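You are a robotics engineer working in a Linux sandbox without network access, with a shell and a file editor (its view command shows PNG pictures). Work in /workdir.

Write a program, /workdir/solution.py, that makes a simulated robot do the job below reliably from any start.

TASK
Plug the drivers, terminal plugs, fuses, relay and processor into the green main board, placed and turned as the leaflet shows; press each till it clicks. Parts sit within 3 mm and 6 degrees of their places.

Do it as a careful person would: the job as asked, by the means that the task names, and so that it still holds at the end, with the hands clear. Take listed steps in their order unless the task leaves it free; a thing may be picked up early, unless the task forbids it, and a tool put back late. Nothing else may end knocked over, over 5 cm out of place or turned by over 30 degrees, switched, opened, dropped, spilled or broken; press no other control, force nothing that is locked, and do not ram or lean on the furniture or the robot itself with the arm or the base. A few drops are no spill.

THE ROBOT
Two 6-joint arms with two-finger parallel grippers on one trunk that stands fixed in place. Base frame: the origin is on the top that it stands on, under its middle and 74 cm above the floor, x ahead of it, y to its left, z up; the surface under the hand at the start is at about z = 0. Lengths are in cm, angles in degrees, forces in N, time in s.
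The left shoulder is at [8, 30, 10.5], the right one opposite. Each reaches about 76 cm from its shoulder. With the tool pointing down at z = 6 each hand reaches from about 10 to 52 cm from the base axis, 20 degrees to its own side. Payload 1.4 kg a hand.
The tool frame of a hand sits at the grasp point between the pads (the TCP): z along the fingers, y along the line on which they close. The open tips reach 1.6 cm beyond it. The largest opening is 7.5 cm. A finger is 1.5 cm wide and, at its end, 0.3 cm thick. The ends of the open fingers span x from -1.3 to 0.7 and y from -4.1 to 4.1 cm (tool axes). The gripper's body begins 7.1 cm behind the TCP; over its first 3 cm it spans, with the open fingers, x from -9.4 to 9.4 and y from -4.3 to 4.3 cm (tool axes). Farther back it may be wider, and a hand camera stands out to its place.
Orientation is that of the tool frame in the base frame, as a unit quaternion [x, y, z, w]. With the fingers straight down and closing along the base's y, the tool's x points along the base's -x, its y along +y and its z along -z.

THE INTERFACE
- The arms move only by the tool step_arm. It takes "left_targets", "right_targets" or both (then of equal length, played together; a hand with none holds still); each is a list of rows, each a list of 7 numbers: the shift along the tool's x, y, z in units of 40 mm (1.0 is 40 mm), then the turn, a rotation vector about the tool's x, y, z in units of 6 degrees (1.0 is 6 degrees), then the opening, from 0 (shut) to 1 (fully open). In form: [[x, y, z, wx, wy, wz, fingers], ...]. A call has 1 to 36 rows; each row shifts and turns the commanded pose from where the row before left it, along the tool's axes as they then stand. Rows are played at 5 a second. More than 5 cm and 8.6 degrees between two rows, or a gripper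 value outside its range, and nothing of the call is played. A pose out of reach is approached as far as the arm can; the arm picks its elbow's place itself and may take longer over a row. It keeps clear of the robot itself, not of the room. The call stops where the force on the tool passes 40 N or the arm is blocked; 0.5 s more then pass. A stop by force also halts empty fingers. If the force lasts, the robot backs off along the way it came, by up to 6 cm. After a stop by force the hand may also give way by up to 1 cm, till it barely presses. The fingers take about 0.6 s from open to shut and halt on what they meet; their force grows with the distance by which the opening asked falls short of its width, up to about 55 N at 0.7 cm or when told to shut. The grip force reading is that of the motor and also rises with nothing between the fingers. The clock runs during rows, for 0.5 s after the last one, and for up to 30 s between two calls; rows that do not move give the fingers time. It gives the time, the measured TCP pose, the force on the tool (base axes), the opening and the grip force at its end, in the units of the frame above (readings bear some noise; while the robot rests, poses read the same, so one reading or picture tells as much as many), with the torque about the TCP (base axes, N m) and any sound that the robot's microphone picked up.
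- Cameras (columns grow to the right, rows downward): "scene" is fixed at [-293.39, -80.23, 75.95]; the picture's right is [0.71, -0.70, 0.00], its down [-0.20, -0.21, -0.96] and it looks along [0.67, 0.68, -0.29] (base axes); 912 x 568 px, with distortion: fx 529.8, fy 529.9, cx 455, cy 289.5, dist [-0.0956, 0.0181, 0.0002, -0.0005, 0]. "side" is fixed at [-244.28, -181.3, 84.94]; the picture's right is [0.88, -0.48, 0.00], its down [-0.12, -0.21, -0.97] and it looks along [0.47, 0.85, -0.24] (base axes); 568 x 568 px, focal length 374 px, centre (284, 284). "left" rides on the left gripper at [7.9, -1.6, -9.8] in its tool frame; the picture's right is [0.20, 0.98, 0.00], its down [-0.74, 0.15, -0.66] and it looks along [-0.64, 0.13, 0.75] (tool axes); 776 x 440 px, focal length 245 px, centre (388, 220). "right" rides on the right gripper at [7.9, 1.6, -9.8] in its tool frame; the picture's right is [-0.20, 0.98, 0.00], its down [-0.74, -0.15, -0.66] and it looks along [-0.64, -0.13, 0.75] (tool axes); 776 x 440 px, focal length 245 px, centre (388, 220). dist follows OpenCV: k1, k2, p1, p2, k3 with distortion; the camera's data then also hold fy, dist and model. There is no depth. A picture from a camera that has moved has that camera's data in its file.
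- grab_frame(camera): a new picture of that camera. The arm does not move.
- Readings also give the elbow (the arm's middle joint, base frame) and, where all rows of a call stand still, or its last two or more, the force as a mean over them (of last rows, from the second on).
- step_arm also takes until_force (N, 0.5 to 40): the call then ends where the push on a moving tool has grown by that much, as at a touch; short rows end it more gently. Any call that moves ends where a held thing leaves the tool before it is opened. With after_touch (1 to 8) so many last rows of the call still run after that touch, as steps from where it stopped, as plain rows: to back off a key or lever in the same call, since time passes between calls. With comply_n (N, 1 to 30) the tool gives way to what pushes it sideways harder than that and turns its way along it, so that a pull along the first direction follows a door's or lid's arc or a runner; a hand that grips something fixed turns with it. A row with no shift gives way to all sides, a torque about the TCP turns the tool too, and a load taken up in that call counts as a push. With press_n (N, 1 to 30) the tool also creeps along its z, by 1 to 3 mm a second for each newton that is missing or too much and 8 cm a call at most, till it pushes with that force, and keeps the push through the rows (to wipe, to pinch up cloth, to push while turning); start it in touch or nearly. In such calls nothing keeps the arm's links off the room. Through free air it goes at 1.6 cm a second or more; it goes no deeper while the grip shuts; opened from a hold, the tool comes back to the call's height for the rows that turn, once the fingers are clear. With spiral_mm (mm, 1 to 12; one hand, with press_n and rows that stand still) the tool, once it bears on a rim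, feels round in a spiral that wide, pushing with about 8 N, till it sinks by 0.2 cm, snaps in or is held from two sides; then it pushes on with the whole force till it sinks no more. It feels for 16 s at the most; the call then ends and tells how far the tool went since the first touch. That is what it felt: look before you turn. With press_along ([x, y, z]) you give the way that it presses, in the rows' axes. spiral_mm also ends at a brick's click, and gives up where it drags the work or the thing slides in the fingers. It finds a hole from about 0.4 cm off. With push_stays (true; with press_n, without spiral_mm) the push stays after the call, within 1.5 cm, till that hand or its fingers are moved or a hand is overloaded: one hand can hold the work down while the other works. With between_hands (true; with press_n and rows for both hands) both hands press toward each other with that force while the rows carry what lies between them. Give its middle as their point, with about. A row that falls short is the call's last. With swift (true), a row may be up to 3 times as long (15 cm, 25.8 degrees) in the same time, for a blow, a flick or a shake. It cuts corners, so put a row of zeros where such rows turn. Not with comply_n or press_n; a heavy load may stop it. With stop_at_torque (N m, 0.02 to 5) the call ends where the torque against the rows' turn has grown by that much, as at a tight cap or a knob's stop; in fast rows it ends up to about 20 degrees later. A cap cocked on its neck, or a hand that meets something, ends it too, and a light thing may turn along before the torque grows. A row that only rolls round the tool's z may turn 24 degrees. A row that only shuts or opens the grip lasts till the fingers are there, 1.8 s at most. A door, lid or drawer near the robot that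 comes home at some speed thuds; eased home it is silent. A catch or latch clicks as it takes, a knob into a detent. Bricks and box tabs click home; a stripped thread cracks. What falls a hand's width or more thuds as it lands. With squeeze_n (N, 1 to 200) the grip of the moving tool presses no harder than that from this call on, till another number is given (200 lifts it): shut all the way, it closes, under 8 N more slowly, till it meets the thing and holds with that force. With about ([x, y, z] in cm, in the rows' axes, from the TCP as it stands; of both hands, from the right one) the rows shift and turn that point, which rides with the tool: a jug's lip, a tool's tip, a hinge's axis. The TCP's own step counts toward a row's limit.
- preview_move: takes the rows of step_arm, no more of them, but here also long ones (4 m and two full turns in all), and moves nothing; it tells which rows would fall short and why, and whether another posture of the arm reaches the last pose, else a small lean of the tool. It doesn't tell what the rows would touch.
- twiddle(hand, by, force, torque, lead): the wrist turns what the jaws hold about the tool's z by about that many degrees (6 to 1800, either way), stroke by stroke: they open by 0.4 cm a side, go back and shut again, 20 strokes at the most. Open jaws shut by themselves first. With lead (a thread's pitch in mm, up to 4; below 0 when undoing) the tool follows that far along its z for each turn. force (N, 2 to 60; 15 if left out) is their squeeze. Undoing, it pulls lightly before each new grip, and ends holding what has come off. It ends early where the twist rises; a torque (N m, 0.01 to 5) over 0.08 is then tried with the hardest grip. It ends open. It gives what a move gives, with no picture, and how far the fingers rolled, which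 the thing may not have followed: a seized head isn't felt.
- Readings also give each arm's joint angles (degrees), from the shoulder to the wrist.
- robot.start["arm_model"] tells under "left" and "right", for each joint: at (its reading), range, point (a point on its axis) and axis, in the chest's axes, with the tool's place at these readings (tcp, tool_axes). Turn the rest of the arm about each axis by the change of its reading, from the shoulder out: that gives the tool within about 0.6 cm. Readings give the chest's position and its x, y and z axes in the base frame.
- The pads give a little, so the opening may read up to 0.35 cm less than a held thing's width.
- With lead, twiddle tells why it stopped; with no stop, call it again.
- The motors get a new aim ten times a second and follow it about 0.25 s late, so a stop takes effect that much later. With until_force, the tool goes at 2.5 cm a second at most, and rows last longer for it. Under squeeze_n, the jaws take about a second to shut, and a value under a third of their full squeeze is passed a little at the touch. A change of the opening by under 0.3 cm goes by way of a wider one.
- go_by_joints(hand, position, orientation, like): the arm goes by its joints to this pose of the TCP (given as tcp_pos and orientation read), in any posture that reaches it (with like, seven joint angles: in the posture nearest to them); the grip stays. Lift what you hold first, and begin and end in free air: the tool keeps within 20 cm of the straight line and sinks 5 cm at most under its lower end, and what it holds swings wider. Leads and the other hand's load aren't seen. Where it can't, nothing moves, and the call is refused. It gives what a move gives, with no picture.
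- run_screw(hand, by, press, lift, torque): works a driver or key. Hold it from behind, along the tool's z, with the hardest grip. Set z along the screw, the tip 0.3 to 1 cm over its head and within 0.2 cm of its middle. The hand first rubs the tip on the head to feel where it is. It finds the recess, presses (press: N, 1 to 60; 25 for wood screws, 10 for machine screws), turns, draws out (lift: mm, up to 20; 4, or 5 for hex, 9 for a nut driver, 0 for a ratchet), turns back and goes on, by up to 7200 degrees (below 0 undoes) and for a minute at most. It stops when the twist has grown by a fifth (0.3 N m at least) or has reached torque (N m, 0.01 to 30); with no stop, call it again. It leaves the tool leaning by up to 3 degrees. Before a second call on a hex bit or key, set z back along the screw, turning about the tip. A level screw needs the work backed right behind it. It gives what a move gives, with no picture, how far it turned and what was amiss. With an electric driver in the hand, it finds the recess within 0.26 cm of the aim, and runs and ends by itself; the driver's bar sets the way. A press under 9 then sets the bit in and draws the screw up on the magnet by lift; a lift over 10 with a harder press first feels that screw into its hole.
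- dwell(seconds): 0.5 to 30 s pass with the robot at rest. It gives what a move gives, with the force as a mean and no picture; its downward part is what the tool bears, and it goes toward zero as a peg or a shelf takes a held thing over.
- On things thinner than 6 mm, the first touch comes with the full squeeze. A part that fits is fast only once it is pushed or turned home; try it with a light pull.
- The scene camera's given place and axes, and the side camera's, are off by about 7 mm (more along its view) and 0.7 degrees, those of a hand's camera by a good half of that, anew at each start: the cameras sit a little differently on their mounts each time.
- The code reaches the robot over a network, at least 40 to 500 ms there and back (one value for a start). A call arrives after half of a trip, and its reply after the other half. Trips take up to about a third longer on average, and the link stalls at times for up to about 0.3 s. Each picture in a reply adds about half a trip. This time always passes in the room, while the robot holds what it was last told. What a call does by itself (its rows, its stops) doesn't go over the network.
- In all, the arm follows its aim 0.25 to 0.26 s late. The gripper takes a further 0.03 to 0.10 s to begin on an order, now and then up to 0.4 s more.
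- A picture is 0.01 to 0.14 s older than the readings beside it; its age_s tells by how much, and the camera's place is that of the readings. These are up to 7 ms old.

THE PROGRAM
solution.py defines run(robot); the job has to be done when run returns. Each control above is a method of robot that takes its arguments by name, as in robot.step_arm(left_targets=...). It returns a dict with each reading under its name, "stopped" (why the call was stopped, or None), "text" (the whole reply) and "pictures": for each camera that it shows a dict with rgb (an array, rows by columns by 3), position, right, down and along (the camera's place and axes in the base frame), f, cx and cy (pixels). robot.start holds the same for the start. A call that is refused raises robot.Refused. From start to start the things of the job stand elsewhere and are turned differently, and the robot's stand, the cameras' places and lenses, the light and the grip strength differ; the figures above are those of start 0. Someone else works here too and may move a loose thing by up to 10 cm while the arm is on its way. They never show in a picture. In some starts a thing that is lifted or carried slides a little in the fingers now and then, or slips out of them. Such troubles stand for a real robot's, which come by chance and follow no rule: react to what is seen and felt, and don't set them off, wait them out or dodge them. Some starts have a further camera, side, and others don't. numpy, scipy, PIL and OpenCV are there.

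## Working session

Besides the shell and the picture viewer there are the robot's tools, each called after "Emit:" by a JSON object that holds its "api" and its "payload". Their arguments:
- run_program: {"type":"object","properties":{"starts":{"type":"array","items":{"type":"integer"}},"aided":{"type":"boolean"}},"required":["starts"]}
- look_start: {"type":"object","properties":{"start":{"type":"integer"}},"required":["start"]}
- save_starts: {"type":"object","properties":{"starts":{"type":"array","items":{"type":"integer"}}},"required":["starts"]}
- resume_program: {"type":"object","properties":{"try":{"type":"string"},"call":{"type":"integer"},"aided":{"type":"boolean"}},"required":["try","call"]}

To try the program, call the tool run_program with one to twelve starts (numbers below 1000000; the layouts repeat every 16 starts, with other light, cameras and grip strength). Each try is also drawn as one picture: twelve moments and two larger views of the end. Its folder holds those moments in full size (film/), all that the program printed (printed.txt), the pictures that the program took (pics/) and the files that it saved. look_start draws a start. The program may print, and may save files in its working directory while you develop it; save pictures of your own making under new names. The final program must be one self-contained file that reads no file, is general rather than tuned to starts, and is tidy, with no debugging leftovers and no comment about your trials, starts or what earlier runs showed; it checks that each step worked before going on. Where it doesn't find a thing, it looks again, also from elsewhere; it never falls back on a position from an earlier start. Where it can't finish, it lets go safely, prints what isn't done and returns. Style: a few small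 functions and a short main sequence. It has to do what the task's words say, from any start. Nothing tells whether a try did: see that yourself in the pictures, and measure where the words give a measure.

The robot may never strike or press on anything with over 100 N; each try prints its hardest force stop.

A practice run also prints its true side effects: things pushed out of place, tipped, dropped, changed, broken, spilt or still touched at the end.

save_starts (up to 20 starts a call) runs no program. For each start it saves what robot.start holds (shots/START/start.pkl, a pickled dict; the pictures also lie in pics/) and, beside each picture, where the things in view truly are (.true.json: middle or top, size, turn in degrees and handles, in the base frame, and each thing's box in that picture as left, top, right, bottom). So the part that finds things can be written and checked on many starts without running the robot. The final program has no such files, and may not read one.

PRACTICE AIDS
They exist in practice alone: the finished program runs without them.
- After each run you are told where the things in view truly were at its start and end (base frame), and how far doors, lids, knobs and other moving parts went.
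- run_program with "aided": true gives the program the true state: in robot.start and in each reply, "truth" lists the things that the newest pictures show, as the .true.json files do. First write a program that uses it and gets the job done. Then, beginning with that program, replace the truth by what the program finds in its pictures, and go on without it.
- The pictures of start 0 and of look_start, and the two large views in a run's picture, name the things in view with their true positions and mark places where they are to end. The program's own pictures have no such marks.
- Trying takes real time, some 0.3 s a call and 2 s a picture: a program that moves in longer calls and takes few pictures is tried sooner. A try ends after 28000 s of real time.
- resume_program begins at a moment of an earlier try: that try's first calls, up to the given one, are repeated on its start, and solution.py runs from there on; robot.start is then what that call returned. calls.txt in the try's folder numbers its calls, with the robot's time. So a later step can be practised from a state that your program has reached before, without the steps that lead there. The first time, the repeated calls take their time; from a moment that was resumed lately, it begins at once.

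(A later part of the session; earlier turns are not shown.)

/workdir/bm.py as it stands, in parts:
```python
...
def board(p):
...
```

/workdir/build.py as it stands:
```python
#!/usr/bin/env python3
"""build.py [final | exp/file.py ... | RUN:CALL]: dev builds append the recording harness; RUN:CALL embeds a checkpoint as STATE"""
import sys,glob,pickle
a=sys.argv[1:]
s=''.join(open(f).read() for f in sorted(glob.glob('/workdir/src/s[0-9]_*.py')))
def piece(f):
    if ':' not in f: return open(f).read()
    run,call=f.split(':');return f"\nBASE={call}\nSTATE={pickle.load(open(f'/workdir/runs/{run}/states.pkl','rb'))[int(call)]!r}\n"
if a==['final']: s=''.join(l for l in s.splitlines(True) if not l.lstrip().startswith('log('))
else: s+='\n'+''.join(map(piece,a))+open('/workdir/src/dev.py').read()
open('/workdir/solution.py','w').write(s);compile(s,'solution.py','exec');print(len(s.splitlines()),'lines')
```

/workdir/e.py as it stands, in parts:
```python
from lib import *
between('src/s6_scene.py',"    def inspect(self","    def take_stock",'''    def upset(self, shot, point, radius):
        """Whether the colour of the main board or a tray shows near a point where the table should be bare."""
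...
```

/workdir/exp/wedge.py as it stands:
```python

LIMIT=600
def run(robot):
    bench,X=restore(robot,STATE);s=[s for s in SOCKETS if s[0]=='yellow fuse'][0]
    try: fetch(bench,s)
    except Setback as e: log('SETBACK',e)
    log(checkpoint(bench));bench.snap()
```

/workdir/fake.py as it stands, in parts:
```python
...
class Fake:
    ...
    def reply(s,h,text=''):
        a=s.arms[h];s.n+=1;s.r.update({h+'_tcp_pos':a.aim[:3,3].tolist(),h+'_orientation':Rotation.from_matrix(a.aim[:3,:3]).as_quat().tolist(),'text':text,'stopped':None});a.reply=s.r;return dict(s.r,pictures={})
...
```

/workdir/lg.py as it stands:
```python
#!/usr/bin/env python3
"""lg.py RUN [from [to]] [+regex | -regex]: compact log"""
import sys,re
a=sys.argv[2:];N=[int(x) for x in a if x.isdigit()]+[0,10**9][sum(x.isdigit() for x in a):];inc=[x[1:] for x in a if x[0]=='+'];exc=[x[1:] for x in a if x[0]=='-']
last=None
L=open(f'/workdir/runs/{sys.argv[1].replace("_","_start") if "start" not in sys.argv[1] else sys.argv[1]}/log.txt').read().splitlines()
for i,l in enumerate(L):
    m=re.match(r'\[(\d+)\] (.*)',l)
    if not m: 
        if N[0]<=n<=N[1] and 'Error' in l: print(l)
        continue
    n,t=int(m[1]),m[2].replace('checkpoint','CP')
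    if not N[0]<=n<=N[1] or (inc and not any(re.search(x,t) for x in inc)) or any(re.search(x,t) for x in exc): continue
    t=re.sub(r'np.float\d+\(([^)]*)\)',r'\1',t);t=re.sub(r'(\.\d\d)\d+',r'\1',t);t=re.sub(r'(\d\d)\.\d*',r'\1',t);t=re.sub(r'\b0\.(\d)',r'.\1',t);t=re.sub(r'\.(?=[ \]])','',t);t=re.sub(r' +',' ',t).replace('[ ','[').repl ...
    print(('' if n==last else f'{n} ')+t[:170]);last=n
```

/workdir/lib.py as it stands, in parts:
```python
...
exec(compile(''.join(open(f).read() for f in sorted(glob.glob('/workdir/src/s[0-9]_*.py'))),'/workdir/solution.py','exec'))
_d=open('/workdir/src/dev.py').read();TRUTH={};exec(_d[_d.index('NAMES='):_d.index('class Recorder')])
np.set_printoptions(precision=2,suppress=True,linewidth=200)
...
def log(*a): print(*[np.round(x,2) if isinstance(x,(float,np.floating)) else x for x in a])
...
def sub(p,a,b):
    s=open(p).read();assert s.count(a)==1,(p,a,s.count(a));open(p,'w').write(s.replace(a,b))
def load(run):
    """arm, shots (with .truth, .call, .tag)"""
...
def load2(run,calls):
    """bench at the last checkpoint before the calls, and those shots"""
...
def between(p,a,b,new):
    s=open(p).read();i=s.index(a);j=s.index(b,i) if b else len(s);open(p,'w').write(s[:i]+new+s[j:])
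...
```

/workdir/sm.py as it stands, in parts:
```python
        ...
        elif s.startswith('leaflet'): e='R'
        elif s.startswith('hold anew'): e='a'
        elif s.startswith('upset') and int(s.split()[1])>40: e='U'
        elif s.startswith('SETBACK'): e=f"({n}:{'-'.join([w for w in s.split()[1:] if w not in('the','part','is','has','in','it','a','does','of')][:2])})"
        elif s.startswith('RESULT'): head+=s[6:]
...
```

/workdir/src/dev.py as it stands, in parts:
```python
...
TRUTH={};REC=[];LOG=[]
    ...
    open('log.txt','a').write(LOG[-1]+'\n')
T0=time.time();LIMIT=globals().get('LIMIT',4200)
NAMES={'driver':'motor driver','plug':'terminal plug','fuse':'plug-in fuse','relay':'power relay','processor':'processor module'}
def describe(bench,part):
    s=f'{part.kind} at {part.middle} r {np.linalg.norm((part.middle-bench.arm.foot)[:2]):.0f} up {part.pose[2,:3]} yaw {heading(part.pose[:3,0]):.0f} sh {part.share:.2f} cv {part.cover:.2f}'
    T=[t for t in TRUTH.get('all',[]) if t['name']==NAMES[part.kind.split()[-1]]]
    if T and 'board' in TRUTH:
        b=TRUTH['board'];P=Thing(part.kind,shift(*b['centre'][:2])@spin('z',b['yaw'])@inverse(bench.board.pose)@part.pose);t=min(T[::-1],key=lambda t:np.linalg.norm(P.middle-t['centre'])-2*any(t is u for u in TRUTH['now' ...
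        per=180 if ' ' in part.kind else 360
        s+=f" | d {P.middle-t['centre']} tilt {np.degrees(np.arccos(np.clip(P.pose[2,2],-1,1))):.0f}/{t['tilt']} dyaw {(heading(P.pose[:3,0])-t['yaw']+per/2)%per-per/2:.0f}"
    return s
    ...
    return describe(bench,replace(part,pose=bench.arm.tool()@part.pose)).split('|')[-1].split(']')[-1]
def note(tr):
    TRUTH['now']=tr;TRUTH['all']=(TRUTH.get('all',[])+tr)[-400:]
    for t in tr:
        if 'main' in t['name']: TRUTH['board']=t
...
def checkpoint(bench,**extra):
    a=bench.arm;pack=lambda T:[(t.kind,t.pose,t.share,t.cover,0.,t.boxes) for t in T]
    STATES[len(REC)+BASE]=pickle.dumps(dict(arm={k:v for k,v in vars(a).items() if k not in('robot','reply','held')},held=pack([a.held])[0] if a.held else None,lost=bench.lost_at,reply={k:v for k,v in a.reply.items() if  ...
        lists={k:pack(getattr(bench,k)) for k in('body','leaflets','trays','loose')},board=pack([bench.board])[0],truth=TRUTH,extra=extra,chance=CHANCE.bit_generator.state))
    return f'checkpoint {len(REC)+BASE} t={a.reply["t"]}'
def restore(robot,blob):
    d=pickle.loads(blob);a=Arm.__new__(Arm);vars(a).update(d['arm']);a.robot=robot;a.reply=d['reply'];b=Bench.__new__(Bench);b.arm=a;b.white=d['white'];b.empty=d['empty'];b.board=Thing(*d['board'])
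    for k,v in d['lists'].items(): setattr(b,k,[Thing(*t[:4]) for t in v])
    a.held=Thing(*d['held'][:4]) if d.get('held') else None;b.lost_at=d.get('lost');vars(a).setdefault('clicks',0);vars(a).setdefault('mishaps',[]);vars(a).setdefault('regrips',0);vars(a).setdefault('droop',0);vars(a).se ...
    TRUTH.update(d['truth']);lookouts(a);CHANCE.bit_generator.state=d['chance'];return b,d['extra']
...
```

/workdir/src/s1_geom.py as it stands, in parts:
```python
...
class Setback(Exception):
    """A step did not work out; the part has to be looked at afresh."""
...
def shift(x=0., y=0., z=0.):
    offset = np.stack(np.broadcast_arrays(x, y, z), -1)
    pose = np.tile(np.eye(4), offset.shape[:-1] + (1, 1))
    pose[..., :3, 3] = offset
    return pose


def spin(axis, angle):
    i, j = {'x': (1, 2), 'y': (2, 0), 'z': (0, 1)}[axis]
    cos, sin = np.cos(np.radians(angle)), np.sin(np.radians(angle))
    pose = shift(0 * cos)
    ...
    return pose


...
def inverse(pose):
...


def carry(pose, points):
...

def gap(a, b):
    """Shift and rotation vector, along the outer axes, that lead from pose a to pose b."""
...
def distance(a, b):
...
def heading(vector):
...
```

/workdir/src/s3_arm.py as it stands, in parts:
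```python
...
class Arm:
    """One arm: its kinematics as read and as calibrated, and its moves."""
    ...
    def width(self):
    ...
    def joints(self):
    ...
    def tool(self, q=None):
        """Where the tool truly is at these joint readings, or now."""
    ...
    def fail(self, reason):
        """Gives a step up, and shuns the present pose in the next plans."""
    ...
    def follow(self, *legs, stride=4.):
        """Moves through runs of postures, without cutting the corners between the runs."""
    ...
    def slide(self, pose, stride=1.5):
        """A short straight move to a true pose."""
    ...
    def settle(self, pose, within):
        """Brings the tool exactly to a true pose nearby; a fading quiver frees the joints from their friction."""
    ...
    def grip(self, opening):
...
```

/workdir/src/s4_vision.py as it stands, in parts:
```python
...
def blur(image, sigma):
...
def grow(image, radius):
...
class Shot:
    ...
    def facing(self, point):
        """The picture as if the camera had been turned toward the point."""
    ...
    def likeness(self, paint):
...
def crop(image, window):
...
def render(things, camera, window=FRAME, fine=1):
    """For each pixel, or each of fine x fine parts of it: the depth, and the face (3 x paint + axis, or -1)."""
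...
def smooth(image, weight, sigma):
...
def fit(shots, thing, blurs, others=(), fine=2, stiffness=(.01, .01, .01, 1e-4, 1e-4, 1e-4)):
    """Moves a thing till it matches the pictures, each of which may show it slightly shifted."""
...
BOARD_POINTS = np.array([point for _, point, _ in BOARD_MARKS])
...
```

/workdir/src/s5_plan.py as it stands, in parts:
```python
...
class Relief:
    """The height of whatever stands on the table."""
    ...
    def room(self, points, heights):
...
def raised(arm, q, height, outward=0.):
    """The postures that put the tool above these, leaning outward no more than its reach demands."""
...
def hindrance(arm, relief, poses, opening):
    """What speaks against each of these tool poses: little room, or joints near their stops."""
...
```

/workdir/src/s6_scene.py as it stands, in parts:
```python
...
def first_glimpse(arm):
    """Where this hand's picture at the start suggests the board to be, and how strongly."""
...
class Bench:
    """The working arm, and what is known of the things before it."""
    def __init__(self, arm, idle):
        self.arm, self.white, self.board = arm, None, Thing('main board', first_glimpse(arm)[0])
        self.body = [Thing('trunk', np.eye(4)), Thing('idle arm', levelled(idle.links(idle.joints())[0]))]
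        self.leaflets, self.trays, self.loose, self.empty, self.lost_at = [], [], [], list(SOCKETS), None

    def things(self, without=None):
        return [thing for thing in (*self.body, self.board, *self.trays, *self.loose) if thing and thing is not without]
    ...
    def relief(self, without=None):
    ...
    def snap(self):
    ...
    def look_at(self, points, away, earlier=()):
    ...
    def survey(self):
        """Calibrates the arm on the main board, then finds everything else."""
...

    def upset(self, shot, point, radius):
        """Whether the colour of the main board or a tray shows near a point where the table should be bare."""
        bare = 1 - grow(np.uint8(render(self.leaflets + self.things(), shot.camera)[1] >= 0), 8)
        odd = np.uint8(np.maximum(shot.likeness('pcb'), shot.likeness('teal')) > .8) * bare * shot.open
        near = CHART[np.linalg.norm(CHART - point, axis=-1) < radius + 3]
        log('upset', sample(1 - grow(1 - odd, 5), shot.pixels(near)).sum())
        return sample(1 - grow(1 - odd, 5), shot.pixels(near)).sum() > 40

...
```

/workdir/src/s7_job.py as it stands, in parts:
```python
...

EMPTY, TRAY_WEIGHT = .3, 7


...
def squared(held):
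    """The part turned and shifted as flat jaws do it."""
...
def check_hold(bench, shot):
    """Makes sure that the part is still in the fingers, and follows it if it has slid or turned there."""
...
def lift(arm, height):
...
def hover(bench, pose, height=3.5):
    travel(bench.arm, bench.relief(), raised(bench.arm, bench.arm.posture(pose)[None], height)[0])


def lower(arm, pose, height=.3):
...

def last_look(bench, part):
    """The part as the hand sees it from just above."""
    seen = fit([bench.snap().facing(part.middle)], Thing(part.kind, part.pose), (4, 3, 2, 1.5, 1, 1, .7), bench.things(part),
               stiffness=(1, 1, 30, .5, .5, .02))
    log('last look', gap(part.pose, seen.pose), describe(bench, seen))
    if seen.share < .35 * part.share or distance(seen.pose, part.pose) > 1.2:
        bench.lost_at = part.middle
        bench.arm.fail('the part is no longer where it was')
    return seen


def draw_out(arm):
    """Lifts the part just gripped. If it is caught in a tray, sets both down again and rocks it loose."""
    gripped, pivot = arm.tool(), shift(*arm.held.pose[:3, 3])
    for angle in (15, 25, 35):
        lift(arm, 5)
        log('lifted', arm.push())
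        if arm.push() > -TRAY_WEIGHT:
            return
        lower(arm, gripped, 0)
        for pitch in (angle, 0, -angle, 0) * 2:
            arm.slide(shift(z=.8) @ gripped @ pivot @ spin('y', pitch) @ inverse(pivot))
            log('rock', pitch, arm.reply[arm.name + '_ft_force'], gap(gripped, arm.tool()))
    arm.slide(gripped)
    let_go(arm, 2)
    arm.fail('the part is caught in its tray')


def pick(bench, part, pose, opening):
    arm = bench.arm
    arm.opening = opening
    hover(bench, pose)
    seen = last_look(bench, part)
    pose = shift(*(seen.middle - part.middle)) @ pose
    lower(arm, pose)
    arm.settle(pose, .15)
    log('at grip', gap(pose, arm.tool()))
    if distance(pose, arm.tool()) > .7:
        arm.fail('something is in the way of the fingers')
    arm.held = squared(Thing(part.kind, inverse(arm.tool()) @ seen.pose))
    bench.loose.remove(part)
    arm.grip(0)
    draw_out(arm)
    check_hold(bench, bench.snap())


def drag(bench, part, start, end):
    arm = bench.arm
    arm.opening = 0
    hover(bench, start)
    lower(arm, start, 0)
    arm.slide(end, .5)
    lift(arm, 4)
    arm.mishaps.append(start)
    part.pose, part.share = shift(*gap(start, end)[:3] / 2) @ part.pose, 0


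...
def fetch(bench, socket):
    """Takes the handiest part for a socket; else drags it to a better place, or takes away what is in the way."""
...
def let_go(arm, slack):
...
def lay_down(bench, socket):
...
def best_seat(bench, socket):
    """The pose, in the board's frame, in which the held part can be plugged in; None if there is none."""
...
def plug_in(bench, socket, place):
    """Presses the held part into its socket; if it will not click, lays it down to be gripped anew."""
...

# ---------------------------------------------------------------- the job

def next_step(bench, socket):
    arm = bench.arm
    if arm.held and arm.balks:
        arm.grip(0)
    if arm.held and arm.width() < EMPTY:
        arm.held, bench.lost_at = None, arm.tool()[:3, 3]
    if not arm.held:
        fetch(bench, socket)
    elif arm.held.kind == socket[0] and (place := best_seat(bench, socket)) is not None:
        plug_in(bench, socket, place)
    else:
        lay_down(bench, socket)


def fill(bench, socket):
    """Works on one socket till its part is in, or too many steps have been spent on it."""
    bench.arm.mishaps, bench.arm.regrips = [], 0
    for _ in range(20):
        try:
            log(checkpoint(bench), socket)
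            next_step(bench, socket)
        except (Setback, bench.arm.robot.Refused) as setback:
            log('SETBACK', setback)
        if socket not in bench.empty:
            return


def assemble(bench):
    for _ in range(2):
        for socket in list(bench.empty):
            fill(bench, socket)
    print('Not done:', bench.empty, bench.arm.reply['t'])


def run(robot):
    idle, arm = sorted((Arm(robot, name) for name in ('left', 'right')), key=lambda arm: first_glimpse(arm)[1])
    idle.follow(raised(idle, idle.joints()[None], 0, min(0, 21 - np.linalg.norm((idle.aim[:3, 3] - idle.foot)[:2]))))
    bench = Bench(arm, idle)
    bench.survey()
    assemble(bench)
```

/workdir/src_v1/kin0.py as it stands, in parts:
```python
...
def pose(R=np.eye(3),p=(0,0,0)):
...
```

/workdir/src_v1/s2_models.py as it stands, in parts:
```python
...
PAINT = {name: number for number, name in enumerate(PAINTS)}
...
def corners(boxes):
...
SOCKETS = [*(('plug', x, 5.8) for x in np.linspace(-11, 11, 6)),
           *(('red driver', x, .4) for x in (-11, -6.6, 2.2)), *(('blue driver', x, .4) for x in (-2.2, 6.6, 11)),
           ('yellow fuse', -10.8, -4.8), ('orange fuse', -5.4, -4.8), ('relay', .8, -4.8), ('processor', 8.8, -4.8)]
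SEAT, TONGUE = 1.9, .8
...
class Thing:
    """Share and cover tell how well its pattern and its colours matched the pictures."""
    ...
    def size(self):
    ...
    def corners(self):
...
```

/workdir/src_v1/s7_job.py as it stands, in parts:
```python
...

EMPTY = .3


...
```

```bash
cd /workdir && export OMP_NUM_THREADS=1 && cat > t3.py <<'E'
from lib import *
def tray_match(shot, trays, part):
    window = shot.window(part, 110)
    paints = render([*trays, part], shot.camera, window)[1] // 3
    usable = (crop(shot.open, window) > 0) & (grow(np.uint8(render([part], shot.camera, window)[1] >= 0), 4) == 0)
    drawn, seen = (image - blur(image, 14) for image in (np.float32(paints == PAINT['teal']), crop(shot.likeness('teal'), window)))
    w=np.float32(usable)
    drawn, seen = ((smooth(i,w,3)-smooth(i,w,16))[usable][:,0] for i in (np.dstack([np.float32(paints == PAINT['teal'])]*2), np.dstack([crop(shot.likeness('teal'), window)]*2)))
    return drawn@seen/(np.linalg.norm(drawn)*np.linalg.norm(seen)+20)
for run in ['022_14','021_14','017_14','019_0','019_3','019_4','019_12']:
    L=open(f'runs/{run.replace("_","_start")}/log.txt').read();st,R=pickle.load(open(f'runs/{run.replace("_","_start")}/rec.pkl','rb'));base=37*(run[:3]>'020');o=[]
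    for c in [int(x) for x in re.findall(r'\[(\d+)\] at grip',L)][:1 if '14' in run else 99]:
        b,(s,)=load2(run,[c+3]);arm=b.arm
        if not arm.held or s.call!=c+3: continue
        arm.reply=R[c-1-base][2];g=arm.tool();spot=carry(g,[arm.held.middle]);part=replace(arm.held,pose=arm.tool(s.joints)@arm.held.pose)
        for tray in b.trays:
            if (np.abs(carry(inverse(tray.pose), spot)[0]) < tray.size / 2 + 3).all():
                F=[tray_match(s,[replace(tray,pose=p)],part) for p in (tray.pose,arm.tool(s.joints)@inverse(g)@tray.pose)]
                o.append('%d:%.2f,%.2f'%(c,*F))
    print(run,*o)
E
python3 t3.py
```

```text
022_14 47:-0.04,0.60
021_14 47:-0.19,0.38
017_14 45:0.19,0.56
019_0 58:0.82,0.00 139:0.49,0.09 305:0.86,-0.03 532:0.83,-0.03 579:0.00,-0.00
019_3 45:0.85,-0.08 116:0.82,0.22 211:0.74,0.29
019_4 45:0.54,0.07 82:0.83,-0.06 106:0.77,0.09 132:0.70,-0.02 175:0.82,-0.04 338:0.85,-0.09 365:0.74,0.12 392:0.91,0.01 616:0.84,0.02
019_12 283:0.66,-0.02 440:0.73,-0.06 616:0.95,0.01
```

```bash
cd /workdir && export OMP_NUM_THREADS=1 && python3 - <<'E'
from lib import *
f='src/s7_job.py'
between(f,"def draw_out(","        lower(arm, gripped, 0)",'''def trays_match(bench, shot, motion):
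    """How well the trays, moved like that, match the picture round the held part."""
    part = replace(bench.arm.held, pose=bench.arm.tool() @ bench.arm.held.pose)
    window = shot.window(part, 110)
    paints = render([replace(tray, pose=motion @ tray.pose) for tray in bench.trays], shot.camera, window)[1] // 3
    usable = np.float32(crop(shot.open, window) > grow(np.uint8(render([part], shot.camera, window)[1] >= 0), 4))
    both = np.float32(np.dstack([paints == PAINT['teal'], crop(shot.likeness('teal'), window)]))
    drawn, seen = (smooth(both, usable, 3) - smooth(both, usable, 16))[usable > 0].T
    return drawn @ seen / (np.linalg.norm(drawn) * np.linalg.norm(seen) + 20)


def draw_out(bench):
    """Lifts the part just gripped. If a tray comes up with it, sets both down again and rocks the part loose."""
    arm, gripped, pivot = bench.arm, bench.arm.tool(), shift(*bench.arm.held.pose[:3, 3])
    for angle in (15, 25, 35):
        lift(arm, 5)
        shot = bench.snap()
        if trays_match(bench, shot, arm.tool() @ inverse(gripped)) < max(trays_match(bench, shot, np.eye(4)), .1) + .15:
            return check_hold(bench, shot)
''')
sub(f,"    draw_out(arm)\n    check_hold(bench, bench.snap())\n","    draw_out(bench)\n")
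sub(f,"EMPTY, TRAY_WEIGHT = .3, 7\n","EMPTY = .3\n")
E
./build.py exp/wedge.py 017_start14:37
```

```text
1676 lines
```

Emit:
{"api": "resume_program", "payload": {"try": "017_start14", "call": 37, "aided": true}}

```text
start 14: the program ran to its end; ended at 180 s after 48 calls; force stops 0; side effects: none; picture: runs/023_start14/film.png
truly, at the start (base frame, cm): green main board middle [36.8, -27.5, 1.4], turned 145.0 degrees; motor driver middle [19.3, -36.7, 1.2], turned 87.0 degrees; terminal plug middle [70.9, -44.6, 1.3], turned -13.0 degrees; terminal plug middle [68.5, -50.0, 1.3], turned -10.0 degrees; terminal plug middle [59.8, -56.4, 1.3], turned -71.0 degrees; terminal plug middle [62.6, -33.2, 1.3], turned -44.0 degrees; plug-in fuse middle [35.5, -3.1, 0.4], turned 39.0 degrees; power relay middle [59.8, -36.6, 2.6], turned 37.0 degrees; processor module middle [32.1, -49.6, 1.0], turned -95.0 degrees; drive unit parts board middle [53.5, -47.6, 1.0], turned -45.0 degrees; drive unit parts board middle [17.5, -11.5, 1.0], turned -45.0 degrees; drive unit leaflet middle [58.8, -7.0, 13.3], turned -45.0 degrees
truly, at the end (base frame, cm): green main board middle [36.8, -27.5, 1.4], turned 145.0 degrees; motor driver middle [11.9, -19.8, 2.1], turned 41.0 degrees; motor driver middle [1.2, -12.9, 1.2], turned 61.0 degrees; motor driver middle [18.7, 4.4, 1.2], turned -5.0 degrees; motor driver middle [23.5, -3.8, 2.1], turned -14.0 degrees; motor driver middle [11.3, -2.2, 1.1], turned 152.0 degrees; terminal plug middle [70.9, -44.6, 1.3], turned -13.0 degrees; terminal plug middle [68.5, -50.0, 1.3], turned -10.0 degrees; plug-in fuse middle [18.9, -14.1, 3.1], turned -89.0 degrees; plug-in fuse middle [35.5, -3.1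, 0.4], turned 39.0 degrees; power relay middle [59.8, -36.6, 2.6], turned 37.0 degrees; processor module middle [32.1, -49.6, 1.0], turned -95.0 degrees; drive unit parts board middle [17.2, -11.6, 1.0], turned -44.0 degrees; drive unit leaflet middle [58.8, -7.0, 13.3], turned -45.0 degrees; brown mailer left lid wing middle [24.7, -19.4, -33.8], turned to 0.0 degrees (shut 90.0, open 0.0)
truly, parts that move: brown mailer left lid wing turns from 90 (shut) to 0 (open) degrees: 0 at the start, 0 to 0 on the way, 0 at the end
real 69 s, cpu 6 s
```

```bash
cd /workdir && ./lg.py 023_14 47 100 -stock | cut -c1-130
```

```text
47 at grip [-.07 -.01 .03 -.06 .19 .15]
52 rock 15 [-1.2, -4.5, -4.0] [-.06 .79 .79 -14 .2 0]
53 rock 0 [.8, 2.1, -.5] [.09 .25 .79 -.23 -.57 -.32]
54 rock -15 [-1.8, 1.0, 1.6] [.14 -.86 1 14 -.52 -.4]
55 rock 0 [-1.4, -3.5, -3.2] [-.04 -.08 .68 0 0 .25]
56 rock 15 [.1, -3.2, -1.7] [-.12 .57 .78 -14 .59 .08]
57 rock 0 [2.9, 3.8, -2.1] [.09 .25 .76 -.4 -.41 -0]
58 rock -15 [3.4, 7.3, 3.0] [.1 -.81 .84 13 -.53 -.32]
59 rock 0 [2.2, .0, -2.7] [-.03 -.07 .81 0 0 .32]
63 rock 25 [-1.6, -5.4, .6] [.07 1.04 .8 -24 .19 -.37]
64 rock 0 [1.4, 4.6, -.5] [.11 .21 .69 0 -.32 0]
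65 rock -25 [2.8, 4.6, 3.2] [.2 -1.13 .78 24 -.99 -.74]
66 rock 0 [-1.8, -4.5, -4.2] [-.07 -.28 .67 -.56 .22 -0]
67 rock 25 [1.9, 1.3, -.1] [.03 1.04 .72 -24 .34 -.21]
68 rock 0 [1.6, 2.8, -2.0] [.05 .18 .72 -.32 -.33 -0]
69 rock -25 [1.2, 3.8, 2.6] [.12 -1.2 .7 24 -.43 -.66]
70 rock 0 [-.8, -3.2, -2.2] [-.16 -.21 .8 -.16 .31 .16]
74 rock 35 [-1.0, -6.9, .6] [.04 1.47 .61 -35 .34 -.48]
75 rock 0 [.7, 4.1, -.8] [.06 0 .67 -.8 -.34 .16]
76 rock -35 [1.9, 4.2, 3.7] [.26 -1.33 .68 35 -.9 -.75]
77 rock 0 [-.6, -3.4, -3.0] [.01 .11 .69 .48 .33 0]
78 rock 35 [-1.0, -4.3, 3.4] [-.02 1.48 .65 -34 .67 -.32]
79 rock 0 [.9, 2.9, -1.1] [.1 -.12 .77 -1.28 -.36 -.01]
80 rock -35 [2.9, 1.7, 4.8] [0 -1.7 .66 34 -.77 -.51]
81 rock 0 [-1.7, -3.8, -3.1] [-.16 .15 .76 .79 .83 .73]
84 SETBACK the part is caught in its tray
CP 84 t=179
```

```bash
cd /workdir && cat > exp/wedge.py <<'E'

LIMIT=600
def draw_out(bench):
    arm, gripped = bench.arm, bench.arm.tool();P=arm.held.pose
    for axis,angle,h in (('y',15,1.2),('y',28,1.2),('z',20,.6),('z',35,.6),('y',28,1.2),('y',0,0)):
        lift(arm, 4)
        shot = bench.snap();m=trays_match(bench, shot, arm.tool() @ inverse(gripped)),trays_match(bench, shot, np.eye(4))
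        log('match',*m,[(t['centre'],t['tilt']) for t in TRUTH['now'] if ('fuse' in t['name'] or 'parts' in t['name']) and t['centre'][0]<25])
        if m[0]<max(m[1],.1)+.15: return check_hold(bench, shot)
        lower(arm, gripped, 0)
        for pitch in (angle, -angle, 0):
            arm.slide(shift(z=h) @ gripped @ P @ spin(axis, pitch) @ inverse(P))
            log('rock', axis,pitch, arm.reply[arm.name + '_ft_force'], arm.width())
def run(robot):
    bench,X=restore(robot,STATE);s=[s for s in SOCKETS if s[0]=='yellow fuse'][0]
    try: fetch(bench,s)
    except Setback as e: log('SETBACK',e)
E
./build.py exp/wedge.py 017_start14:37
```

```text
1686 lines
```

Emit:
{"api": "resume_program", "payload": {"try": "017_start14", "call": 37, "aided": true}}

```text
start 14: the program ran to its end; ended at 178 s after 47 calls; force stops 0; side effects: controller fuse low is still touched; picture: runs/024_start14/film.png
truly, at the start (base frame, cm): green main board middle [36.8, -27.5, 1.4], turned 145.0 degrees; motor driver middle [19.3, -36.7, 1.2], turned 87.0 degrees; terminal plug middle [70.9, -44.6, 1.3], turned -13.0 degrees; terminal plug middle [68.5, -50.0, 1.3], turned -10.0 degrees; terminal plug middle [59.8, -56.4, 1.3], turned -71.0 degrees; terminal plug middle [62.6, -33.2, 1.3], turned -44.0 degrees; plug-in fuse middle [35.5, -3.1, 0.4], turned 39.0 degrees; power relay middle [59.8, -36.6, 2.6], turned 37.0 degrees; processor module middle [32.1, -49.6, 1.0], turned -95.0 degrees; drive unit parts board middle [53.5, -47.6, 1.0], turned -45.0 degrees; drive unit parts board middle [17.5, -11.5, 1.0], turned -45.0 degrees; drive unit leaflet middle [58.8, -7.0, 13.3], turned -45.0 degrees
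truly, at the end (base frame, cm): green main board middle [36.8, -27.5, 1.4], turned 145.0 degrees; motor driver middle [11.6, -19.3, 2.1], turned 38.0 degrees; motor driver middle [1.1, -12.6, 1.2], turned 81.0 degrees; motor driver middle [9.8, -0.9, 1.1], turned -177.0 degrees; terminal plug middle [70.9, -44.6, 1.3], turned -13.0 degrees; terminal plug middle [68.5, -50.0, 1.3], turned -10.0 degrees; plug-in fuse middle [19.2, -14.2, 3.0], turned -91.0 degrees; plug-in fuse middle [35.5, -3.1, 0.4], turned 39.0 degrees; power relay middle [59.8, -36.6, 2.6], turned 37.0 degrees; processor module middle [32.1, -49.6, 1.0], turned -95.0 degrees; drive unit parts board middle [17.6, -11.5, 1.0], turned -47.0 degrees; brown mailer left lid wing middle [24.7, -19.4, -33.8], turned to 0.0 degrees (shut 90.0, open 0.0); drive unit leaflet middle [58.8, -7.0, 13.3], turned -45.0 degrees
truly, parts that move: brown mailer left lid wing turns from 90 (shut) to 0 (open) degrees: 0 at the start, 0 to 0 on the way, 0 at the end
real 69 s, cpu 6 s
```

```bash
cd /workdir && ./lg.py 024_14 47 100 -stock | cut -c1-130
```

```text
47 at grip [-.03 -.01 .03 .02 .15 -.12]
50 match .74 .14 [([19, -14, 5.6], 1), ([17, -11, 3.9], 2)]
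52 rock y 15 [.9, 4.3, 2.8] .78
53 rock y -15 [-1.6, -3.3, -2.4] .78
54 rock y 0 [1.0, 2.4, -1.4] .78
56 match .83 .25 [([19, -13, 7.0], 2), ([17, -11, 5.2], 2)]
58 rock y 28 [3.6, 2.8, 3.2] .77
59 rock y -28 [-2.0, -6.2, -.1] .78
60 rock y 0 [1.1, 2.6, -1.4] .78
62 match .74 .23 [([19, -13, 7.0], 4), ([17, -11, 5.0], 2)]
64 rock z 20 [2.6, 3.3, -2.3] .78
65 rock z -20 [-5.5, -.9, -3.6] .78
66 rock z 0 [1.8, 2.1, -1.0] .78
68 match .56 .13 [([19, -13, 6.3], 5), ([17, -10, 4.1], 5)]
70 rock z 35 [-.4, 1.7, -1.2] .78
71 rock z -35 [-6.2, 3.4, -3.6] .8
72 rock z 0 [3.1, 3.8, -2.1] .76
74 match .5 .07 [([19, -13, 6.3], 5), ([17, -10, 4.1], 6)]
76 rock y 28 [2.5, 5.6, 5.2] .76
77 rock y -28 [-2.1, -6.0, 1.0] .76
78 rock y 0 [-.6, 3.7, -2.5] .76
80 match .51 .13 [([19, -13, 7.2], 1), ([17, -11, 4.9], 5)]
82 rock y 0 [-.3, .0, 1.7] .76
83 rock y 0 [.2, -.7, 2.0] .76
84 rock y 0 [-.9, .4, .8] .76
```

```bash
cd /workdir && export OMP_NUM_THREADS=1 && python3 - <<'E'
from lib import *
f='src/s7_job.py'
between(f,"def draw_out(","def pick(",'''def prise(bench, gripped):
    """Levers a caught part out by tipping it over as far as the hand has room."""
    arm, part = bench.arm, gripped @ bench.arm.held.pose
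    tipped = part @ np.vstack([spin(axis, np.arange(-75, 76, 5)) for axis in 'xy'])
    tipped = shift(z=part[2, 3] - carry(tipped, corners(arm.held.boxes).reshape(-1, 3))[..., 2].min(1)) @ tipped
    poses = shift(z=.4) @ tipped @ inverse(arm.held.pose)
    lower(arm, gripped, 0)
    arm.slide(poses[np.argmin(hindrance(arm, Relief(bench.things()[:-len(bench.loose) or None]), poses, arm.width()) + 60 * np.abs(tipped[:, 2, 2]))])
    log('prised', gap(gripped, arm.tool()), arm.reply[arm.name + '_ft_force'])


def draw_out(bench):
    """Lifts the part just gripped. If a tray comes up with it, sets both down again and frees the part."""
    arm = bench.arm
    for first in (True, False):
        gripped = arm.tool()
        lift(arm, 5)
        shot = bench.snap()
        if trays_match(bench, shot, arm.tool() @ inverse(gripped)) < max(trays_match(bench, shot, np.eye(4)), .1) + .15:
            return check_hold(bench, shot)
        if first:
            prise(bench, gripped)
    lower(arm, gripped, 0)
    bench.loose.append(replace(arm.held, pose=gripped @ arm.held.pose))
    let_go(arm, 2)
    raise Setback('the part is caught in its tray')


''')
sub(f,"Relief(bench.things()[:-len(bench.loose) or None])","bench.relief()")
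E
cat > exp/wedge.py <<'E'

LIMIT=600
def run(robot):
    bench,X=restore(robot,STATE);s=[s for s in SOCKETS if s[0]=='yellow fuse'][0]
    fill(bench,s)
E
./build.py exp/wedge.py 017_start14:37
```

```text
1685 lines
```

Emit:
{"api": "resume_program", "payload": {"try": "017_start14", "call": 37, "aided": true}}

```text
start 14: the program ran to its end; ended at 419 s after 136 calls; force stops 0; side effects: none; picture: runs/025_start14/film.png
truly, at the start (base frame, cm): green main board middle [36.8, -27.5, 1.4], turned 145.0 degrees; motor driver middle [19.3, -36.7, 1.2], turned 87.0 degrees; terminal plug middle [70.9, -44.6, 1.3], turned -13.0 degrees; terminal plug middle [68.5, -50.0, 1.3], turned -10.0 degrees; terminal plug middle [59.8, -56.4, 1.3], turned -71.0 degrees; terminal plug middle [62.6, -33.2, 1.3], turned -44.0 degrees; plug-in fuse middle [35.5, -3.1, 0.4], turned 39.0 degrees; power relay middle [59.8, -36.6, 2.6], turned 37.0 degrees; processor module middle [32.1, -49.6, 1.0], turned -95.0 degrees; drive unit parts board middle [53.5, -47.6, 1.0], turned -45.0 degrees; drive unit parts board middle [17.5, -11.5, 1.0], turned -45.0 degrees; drive unit leaflet middle [58.8, -7.0, 13.3], turned -45.0 degrees
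truly, at the end (base frame, cm): green main board middle [36.8, -27.5, 1.4], turned 145.0 degrees; motor driver middle [57.5, -27.3, 1.2], turned 47.0 degrees; terminal plug middle [70.9, -44.6, 1.3], turned -13.0 degrees; terminal plug middle [68.5, -50.0, 1.3], turned -10.0 degrees; terminal plug middle [59.8, -56.4, 1.3], turned -71.0 degrees; terminal plug middle [63.7, -50.6, 1.3], turned -58.0 degrees; terminal plug middle [62.6, -33.2, 1.3], turned -44.0 degrees; plug-in fuse middle [48.4, -29.9, 3.4], turned -36.0 degrees; plug-in fuse middle [35.5, -3.1, 0.4], turned 39.0 degrees; power relay middle [59.8, -36.6, 2.6], turned 37.0 degrees; processor module middle [32.1, -49.6, 1.0], turned -95.0 degrees; drive unit parts board middle [53.5, -47.6, 1.0], turned -45.0 degrees; drive unit parts board middle [41.6, -17.2, 2.8], turned -147.0 degrees; drive unit leaflet middle [59.0, -6.8, 13.3], turned -46.0 degrees; stock carton middle [61.7, -50.1, -30.5], turned 45.0 degrees
truly, parts that move: brown mailer left lid wing turns from 90 (shut) to 0 (open) degrees: 0 at the start, 0 to 0 on the way, 0 at the end; brown mailer left inner wall turns from 90 (shut) to 0 (open) degrees: 0 at the start, 0 to 0 on the way, 0 at the end
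real 288 s, cpu 87 s
```

```bash
cd /workdir && ./lg.py 025_14 47 200 -stock -upset -press | cut -c1-130 | head -40
```

```text
47 at grip [-.07 -.04 .03 -.18 .16 -.11]
52 prised [.13 -2.35 .17 59 -1.08 -.71] [-.8, 5.7, -.8]
54 hold [-.27 -.09 -.22] moved .36 share .72 width .79 tilt 56/10 dyaw 2
hold slid [-.23 -.08 -.29] .74
CP 54 t=132 ('yellow fuse', -10, -4.8)
seat [1.23 326] True [-2 45 60 75 90 30]
57 hold [-.31 .1 -.24] moved .41 share .74 width .79 tilt 18/47 dyaw -11
hold slid [-.4 .1 -.3] .82
sight [7.42 -6.61 9.36 -14 -12 .98] .53 d [.96 -.66 .02] tilt 19/47 dyaw -10
61 hold [-.14 .01 -.11] moved .17 share .85 width .79 tilt 5/39 dyaw -2
sight [1.38 -.71 2.29 -2.8 -4.53 -.13] .56 d [1.23 -.71 .13] tilt 5/39 dyaw -2
65 hold [-.03 -.01 -.02] moved .04 share .79 width .79 tilt 4/37 dyaw -2
sight [.82 -.7 2.31 -2.94 -2.56 .12] .57 d [1.24 -.72 .24] tilt 4/37 dyaw -2
69 hold [-.03 -.01 -.02] moved .04 share .8 width .79 tilt 3/36 dyaw -2
sight [.4 -.7 2.19 -3.02 -1.52 -.19] .53 d [1.26 -.75 .23] tilt 3/36 dyaw -2
77 hold [.07 -.01 .06] moved .09 share .33 width .79 tilt 4/48 dyaw -3
hold slid [-.32 -.02 -.25] .59
sight [-1.81 -.62 3.71 -2.76 2.93 -1.18] .54 d [1.54 -1.01 .15] tilt 4/48 dyaw -3
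81 hold [.02 .01 .02] moved .02 share .53 width .79 tilt 4/47 dyaw -2
sight [-1 -.2 1.92 -1.81 3.61 -.42] .52 d [1.54 -.96 .16] tilt 4/47 dyaw -2
85 hold [.01 .01 .01] moved .02 share .59 width .79 tilt 4/47 dyaw -2
sight [-1.08 -.14 1.9 -1.86 4.38 -.44] .52 d [1.55 -.95 .24] tilt 5/47 dyaw -3
89 hold [.01 0 .01] moved .02 share .6 width .79 tilt 4/47 dyaw -2
sight [-1.13 -.12 1.8 -1.89 4.25 -.11] .52 d [1.58 -.99 .23] tilt 5/47 dyaw -2
97 hold [.02 0 .01] moved .02 share .53 width .79 tilt 4/48 dyaw -2
99 hold [.04 0 .03] moved .05 share .44 width .79 tilt 0/51 dyaw 0
hold slid [.31 .05 .3] .72
105 laid yellow fuse at [39 -9.06 1.44] r 39 up [0 0 1] yaw -60 sh .00 cv .00 | d [-3.92 0 -.56] tilt 0/91 dyaw 77
CP 105 t=234 ('yellow fuse', -10, -4.8)
grip 3.34 .72 [1 -15 0 0 .45 0 1.1] tilt 15 [32 25 95 45 90 -1]
131 leaflet .32 [59 -5.5 0 0 0 -46]
grip 35 6.73 [4 147 0 0 .15 0 1.1] tilt 23 [28 24 96 37 84 -17]
133 last look [-.1 -.04 -.03 .02 -.07 .8] yellow fuse at [43 -9.1 2.17] r 43 up [.17 .99 -.01] yaw -136 sh .80 cv .94 | d [-.33 .0
137 at grip [.13 -.02 .53 .15 -.41 -.19]
140 hold [.09 -.01 .08] moved .12 share -.17 width 2.19 tilt 88/60 dyaw -2
hold slid [-.58 .07 -.32] .16
hold anew [-.76 -.01 .64] [-.4 38 .04] .18
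CP 140 t=346 ('yellow fuse', -10, -4.8)
seat [300 300] True [-22 47 146 -104 47 87]
rest 11 up [0 1 0] [27 -2.08] [43 13 115 44 57 -78]
```

```bash
cd /workdir && export OMP_NUM_THREADS=1
python3 - <<'E'
from lib import *
f='src/s7_job.py'
between(f,"def last_look(","def drag(",'''def last_look(bench, shot, part):
    """The part as the hand sees it from just above."""
    seen = fit([shot.facing(part.middle)], Thing(part.kind, part.pose), (4, 3, 2, 1.5, 1, 1, .7), bench.things(part),
               stiffness=(1, 1, 30, .5, .5, .02))
    log('last look', gap(part.pose, seen.pose), describe(bench, seen))
    if seen.share < .35 * part.share or distance(seen.pose, part.pose) > 1.2:
        bench.lost_at = part.middle
        bench.arm.fail('the part is no longer where it was')
    return seen


def trays_match(bench, shot, part):
    """How well the trays, lying where they did, match the picture round a part."""
    window = shot.window(part, 130)
    usable = np.float32(crop(shot.open, window) > grow(np.uint8(render([part], shot.camera, window)[1] >= 0), 4))
    both = np.float32(np.dstack([render(bench.trays, shot.camera, window)[1] // 3 == PAINT['teal'], crop(shot.likeness('teal'), window)]))
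    drawn, seen = (smooth(both, usable, 3) - smooth(both, usable, 16))[usable > 0].T
    log('trays', (drawn @ seen + 40) / (np.linalg.norm(drawn) * np.linalg.norm(seen) + 40), drawn @ drawn, seen @ seen)
    return (drawn @ seen + 40) / (np.linalg.norm(drawn) * np.linalg.norm(seen) + 40)


def prise(bench, gripped):
    """Levers a caught part out by tipping it over sideways, as far as the hand has room."""
    arm, part = bench.arm, gripped @ bench.arm.held.pose
    hinge = shift(*part[:3, 3]) @ spin('z', heading(gripped[:3, 1]))
    tipped = hinge @ spin('y', np.arange(-70, 71, 5)) @ inverse(hinge) @ part
    tipped = shift(z=part[2, 3] - carry(tipped, corners(arm.held.boxes).reshape(-1, 3))[..., 2].min(1)) @ tipped
    poses = tipped @ inverse(arm.held.pose)
    arm.slide(poses[np.argmin(hindrance(arm, bench.relief(), shift(z=.8) @ poses, arm.width()) + 60 * np.abs(tipped[:, 2, 2]))])
    log('prised', gap(gripped, arm.tool()), arm.reply[arm.name + '_ft_force'], arm.width())


def draw_out(bench, on_tray):
    """Lifts the part just gripped. If its tray comes up with it, sets both down again and frees the part."""
    arm = bench.arm
    for first in (True, False):
        gripped = arm.tool()
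        lift(arm, 5)
        shot = bench.snap()
        if not on_tray or trays_match(bench, shot, replace(arm.held, pose=arm.tool() @ arm.held.pose)) > .42:
            return check_hold(bench, shot)
        lower(arm, gripped, 0)
        if first:
            prise(bench, gripped)
    bench.loose.append(Thing(arm.held.kind, gripped @ arm.held.pose))
    let_go(arm, 2)
    raise Setback('the part is caught in its tray')


def pick(bench, part, pose, opening):
    arm = bench.arm
    arm.opening = opening
    hover(bench, pose)
    shot = bench.snap()
    seen = last_look(bench, shot, part)
    on_tray = bench.follow_trays(shot, seen)
    pose = shift(*(seen.middle - part.middle)) @ pose
    lower(arm, pose)
    arm.settle(pose, .15)
    log('at grip', gap(pose, arm.tool()))
    if distance(pose, arm.tool()) > .7:
        arm.fail('something is in the way of the fingers')
    arm.held = squared(Thing(part.kind, inverse(arm.tool()) @ seen.pose))
    bench.loose.remove(part)
    arm.grip(0)
    draw_out(bench, on_tray and trays_match(bench, shot, seen) > .55)


''')
sub('src/s6_scene.py',"    def upset(self",'''    def follow_trays(self, shot, part):
        """Whether the part lies on a tray; if so, the tray is put exactly where the picture shows it."""
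        under = [tray for tray in self.trays if (np.abs(carry(inverse(tray.pose), [part.middle])[0, :2]) < tray.size[:2] / 2).all()]
        for tray in under:
            tray.pose = fit([shot], Thing(tray.kind, tray.pose), (6, 4, 3, 2), self.loose, fine=1, stiffness=(5, 5, 1e9, 1e9, 1e9, .5)).pose
        return bool(under)

    def upset(self''')
E
cat > exp/wedge.py <<'E'

LIMIT=200
def run(robot):
    bench,X=restore(robot,STATE);s=[s for s in SOCKETS if s[0]=='yellow fuse'][0]
    for i in range(3):
        try: fetch(bench,s);break
        except Setback as e: log('SETBACK',e)
E
./build.py exp/wedge.py 017_start14:37
```

```text
1695 lines
```

Emit:
{"api": "resume_program", "payload": {"try": "017_start14", "call": 37, "aided": true}}

```text
start 14: the program ran to its end; ended at 167 s after 35 calls; force stops 0; side effects: controller fuse low is still touched; picture: runs/026_start14/film.png
truly, at the start (base frame, cm): green main board middle [36.8, -27.5, 1.4], turned 145.0 degrees; motor driver middle [19.3, -36.7, 1.2], turned 87.0 degrees; terminal plug middle [70.9, -44.6, 1.3], turned -13.0 degrees; terminal plug middle [68.5, -50.0, 1.3], turned -10.0 degrees; terminal plug middle [59.8, -56.4, 1.3], turned -71.0 degrees; terminal plug middle [62.6, -33.2, 1.3], turned -44.0 degrees; plug-in fuse middle [35.5, -3.1, 0.4], turned 39.0 degrees; power relay middle [59.8, -36.6, 2.6], turned 37.0 degrees; processor module middle [32.1, -49.6, 1.0], turned -95.0 degrees; drive unit parts board middle [53.5, -47.6, 1.0], turned -45.0 degrees; drive unit parts board middle [17.5, -11.5, 1.0], turned -45.0 degrees; drive unit leaflet middle [58.8, -7.0, 13.3], turned -45.0 degrees
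truly, at the end (base frame, cm): green main board middle [36.8, -27.5, 1.4], turned 145.0 degrees; motor driver middle [1.2, -12.9, 1.2], turned 61.0 degrees; motor driver middle [18.7, 4.4, 1.2], turned -5.0 degrees; motor driver middle [28.7, -5.0, 2.2], turned 162.0 degrees; motor driver middle [11.3, -2.2, 1.1], turned 152.0 degrees; terminal plug middle [70.9, -44.6, 1.3], turned -13.0 degrees; terminal plug middle [68.5, -50.0, 1.3], turned -10.0 degrees; plug-in fuse middle [21.2, -13.8, 7.6], turned -96.0 degrees; plug-in fuse middle [35.5, -3.1, 0.4], turned 39.0 degrees; power relay middle [59.8, -36.6, 2.6], turned 37.0 degrees; processor module middle [32.1, -49.6, 1.0], turned -95.0 degrees; drive unit parts board middle [18.6, -10.7, 1.0], turned -51.0 degrees; drive unit leaflet middle [58.8, -7.0, 13.3], turned -45.0 degrees; brown mailer left lid wing middle [24.7, -19.4, -33.8], turned to 0.0 degrees (shut 90.0, open 0.0)
truly, parts that move: brown mailer left lid wing turns from 90 (shut) to 0 (open) degrees: 0 at the start, 0 to 0 on the way, 0 at the end
real 56 s, cpu 13 s
```

```bash
cd /workdir && ./lg.py 026_14 45 200 -stock -upset -press | cut -c1-130 | head -40
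```

```text
45 last look [-.03 .01 .02 -.01 -.07 -.39] yellow fuse at [19 -13 2.76] r 21 up [0 0 1] yaw -91 sh .75 cv .78 | d [-.2 -.04 .06] t
47 at grip [-.08 -.01 .07 -.03 .09 .26]
48 trays .82 1719 2378
50 trays .02 1741 2338
52 prised [.89 -1.81 .69 38 -1.79 -1.45] [2.1, 4.9, 6.2] 3.26
54 trays -.12 1490 1925
57 SETBACK the part is caught in its tray
grip 3.42 2.27 [2 0 0 0 .6 0 1.1] tilt 38 [28 -32 148 41 57 -56]
61 grip 1.35 .2 [2 0 0 0 .6 0 1.1] tilt 14 [49 -15 135 48 81 -43]
63 last look [.15 0 0 .07 .35 .38] yellow fuse at [19 -13 3.07] r 21 up [-.25 .01 .97] yaw -89 sh .80 cv .55 | d [-.17 -.18 .17] t
65 at grip [-.01 .01 .04 -.07 .13 -.06]
66 trays .71 2262 2090
68 trays .06 2073 2167
70 prised [1.98 .11 -.37 .11 44 1.72] [-3.3, -1.2, 1.2] .76
72 trays .51 2425 2106
hold [.05 .01 .04] moved .07 share .85 width .75 tilt 40/39 dyaw -0
```

```bash
cd /workdir && export OMP_NUM_THREADS=1 && python3 - <<'E'
from lib import *
f='src/s7_job.py'
between(f,"def next_step(",None,'''def next_step(bench, socket):
    arm = bench.arm
    if arm.held and arm.balks:
        arm.grip(0)
    if arm.held and arm.width() < EMPTY:
        arm.held, bench.lost_at = None, arm.tool()[:3, 3]
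    if not bench.white:
        bench.survey()
    elif not arm.held:
        fetch(bench, socket)
    elif arm.held.kind == socket[0] and (place := best_seat(bench, socket)) is not None:
        plug_in(bench, socket, place)
    else:
        lay_down(bench, socket)


def fill(bench, socket):
    """Works on one socket till its part is in, or too many steps have been spent on it."""
    bench.arm.mishaps, bench.arm.regrips = [], 0
    for _ in range(STEPS):
        if socket not in bench.empty or bench.arm.reply['t'] > PATIENCE:
            return
        try:
            log(checkpoint(bench), socket)
            next_step(bench, socket)
        except (Setback, bench.arm.robot.Refused) as setback:
            log('SETBACK', setback)
            bench.troubles[socket] = setback


def finish(bench):
    """Lays down what is still held, draws the hand clear and tells what is left undone."""
    arm = bench.arm
    with suppress(Setback, arm.robot.Refused):
        if arm.held:
            lay_down(bench, bench.empty[0])
        arm.follow(raised(arm, arm.joints()[None], max(14 - arm.tool()[2, 3], 0)))
    for socket in bench.empty:
        print(f'Not done: the {socket[0]} for socket {SOCKETS.index(socket) + 1};', bench.troubles.get(socket, 'it did not go in'))
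    print(f'{len(SOCKETS) - len(bench.empty)} of {len(SOCKETS)} parts are plugged in.')
    log('RESULT', verdict(bench))


def run(robot):
    idle, arm = sorted((Arm(robot, name) for name in ('left', 'right')), key=lambda arm: first_glimpse(arm)[1])
    with suppress(Setback):
        idle.follow(raised(idle, idle.joints()[None], 0, min(0, 21 - np.linalg.norm((idle.aim[:3, 3] - idle.foot)[:2]))))
    bench = Bench(arm, idle)
    for socket in 3 * SOCKETS:
        fill(bench, socket)
    finish(bench)
''')
sub(f,"# ---------------------------------------------------------------- the job\n\n","# ---------------------------------------------------------------- the job\n\nSTEPS, PATIENCE = 24, 7000\n\n\n")
sub('src/s6_scene.py',"list(SOCKETS), None\n","list(SOCKETS), None\n        self.troubles = {}\n")
sub('src/dev.py',"def note(tr):",'''def verdict(bench):
    if 'board' not in TRUTH: return ''
    TRUTH['all']=[];S=[]
    for _ in range(2): S.append(bench.look_at(carry(bench.board.pose,BOARD_POINTS),24,S))
    b=TRUTH['board'];B=shift(*b['centre'][:2])@spin('z',b['yaw']);bad=[]
    for i,(k,x,y) in enumerate(SOCKETS):
        m=Thing(k,B@shift(x,y,SEAT)).middle;per=180 if ' ' in k else 360
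        if not any(t['name']==NAMES[k.split()[-1]] and np.abs(m-t['centre']).max()<.3 and abs((t['yaw']-b['yaw']+per/2)%per-per/2)<5 for t in TRUTH['all']): bad.append(i+1)
    return f' bad {bad} '
def note(tr):''')
sub('src/dev.py',"LIMIT=globals().get('LIMIT',4200)","LIMIT=globals().get('LIMIT',4500)")
sub('sm.py',"        elif s.startswith('hold anew'): e='a'\n","        elif s.startswith('hold anew'): e='a'\n        elif s.startswith('prised'): e='W'\n")
E
./build.py && grep -n "joint angles\|go_by_joints" fake.py | head; timeout 400 python3 fake.py 018_0 only=1 | tail -5; ./lg.py 000_0 0 100 | tail -12 | cut -c1-150
```

```text
1709 lines
14:    def go_by_joints(s,hand,position,orientation): return s.reply(hand)
TypeError: Fake.go_by_joints() got an unexpected keyword argument 'like'
real 2 s, cpu 2 s
1 CP 1 t=.0 ('plug', -11, 5.8)
2 Traceback (most recent call last):
TypeError: Fake.go_by_joints() got an unexpected keyword argument 'like'
```

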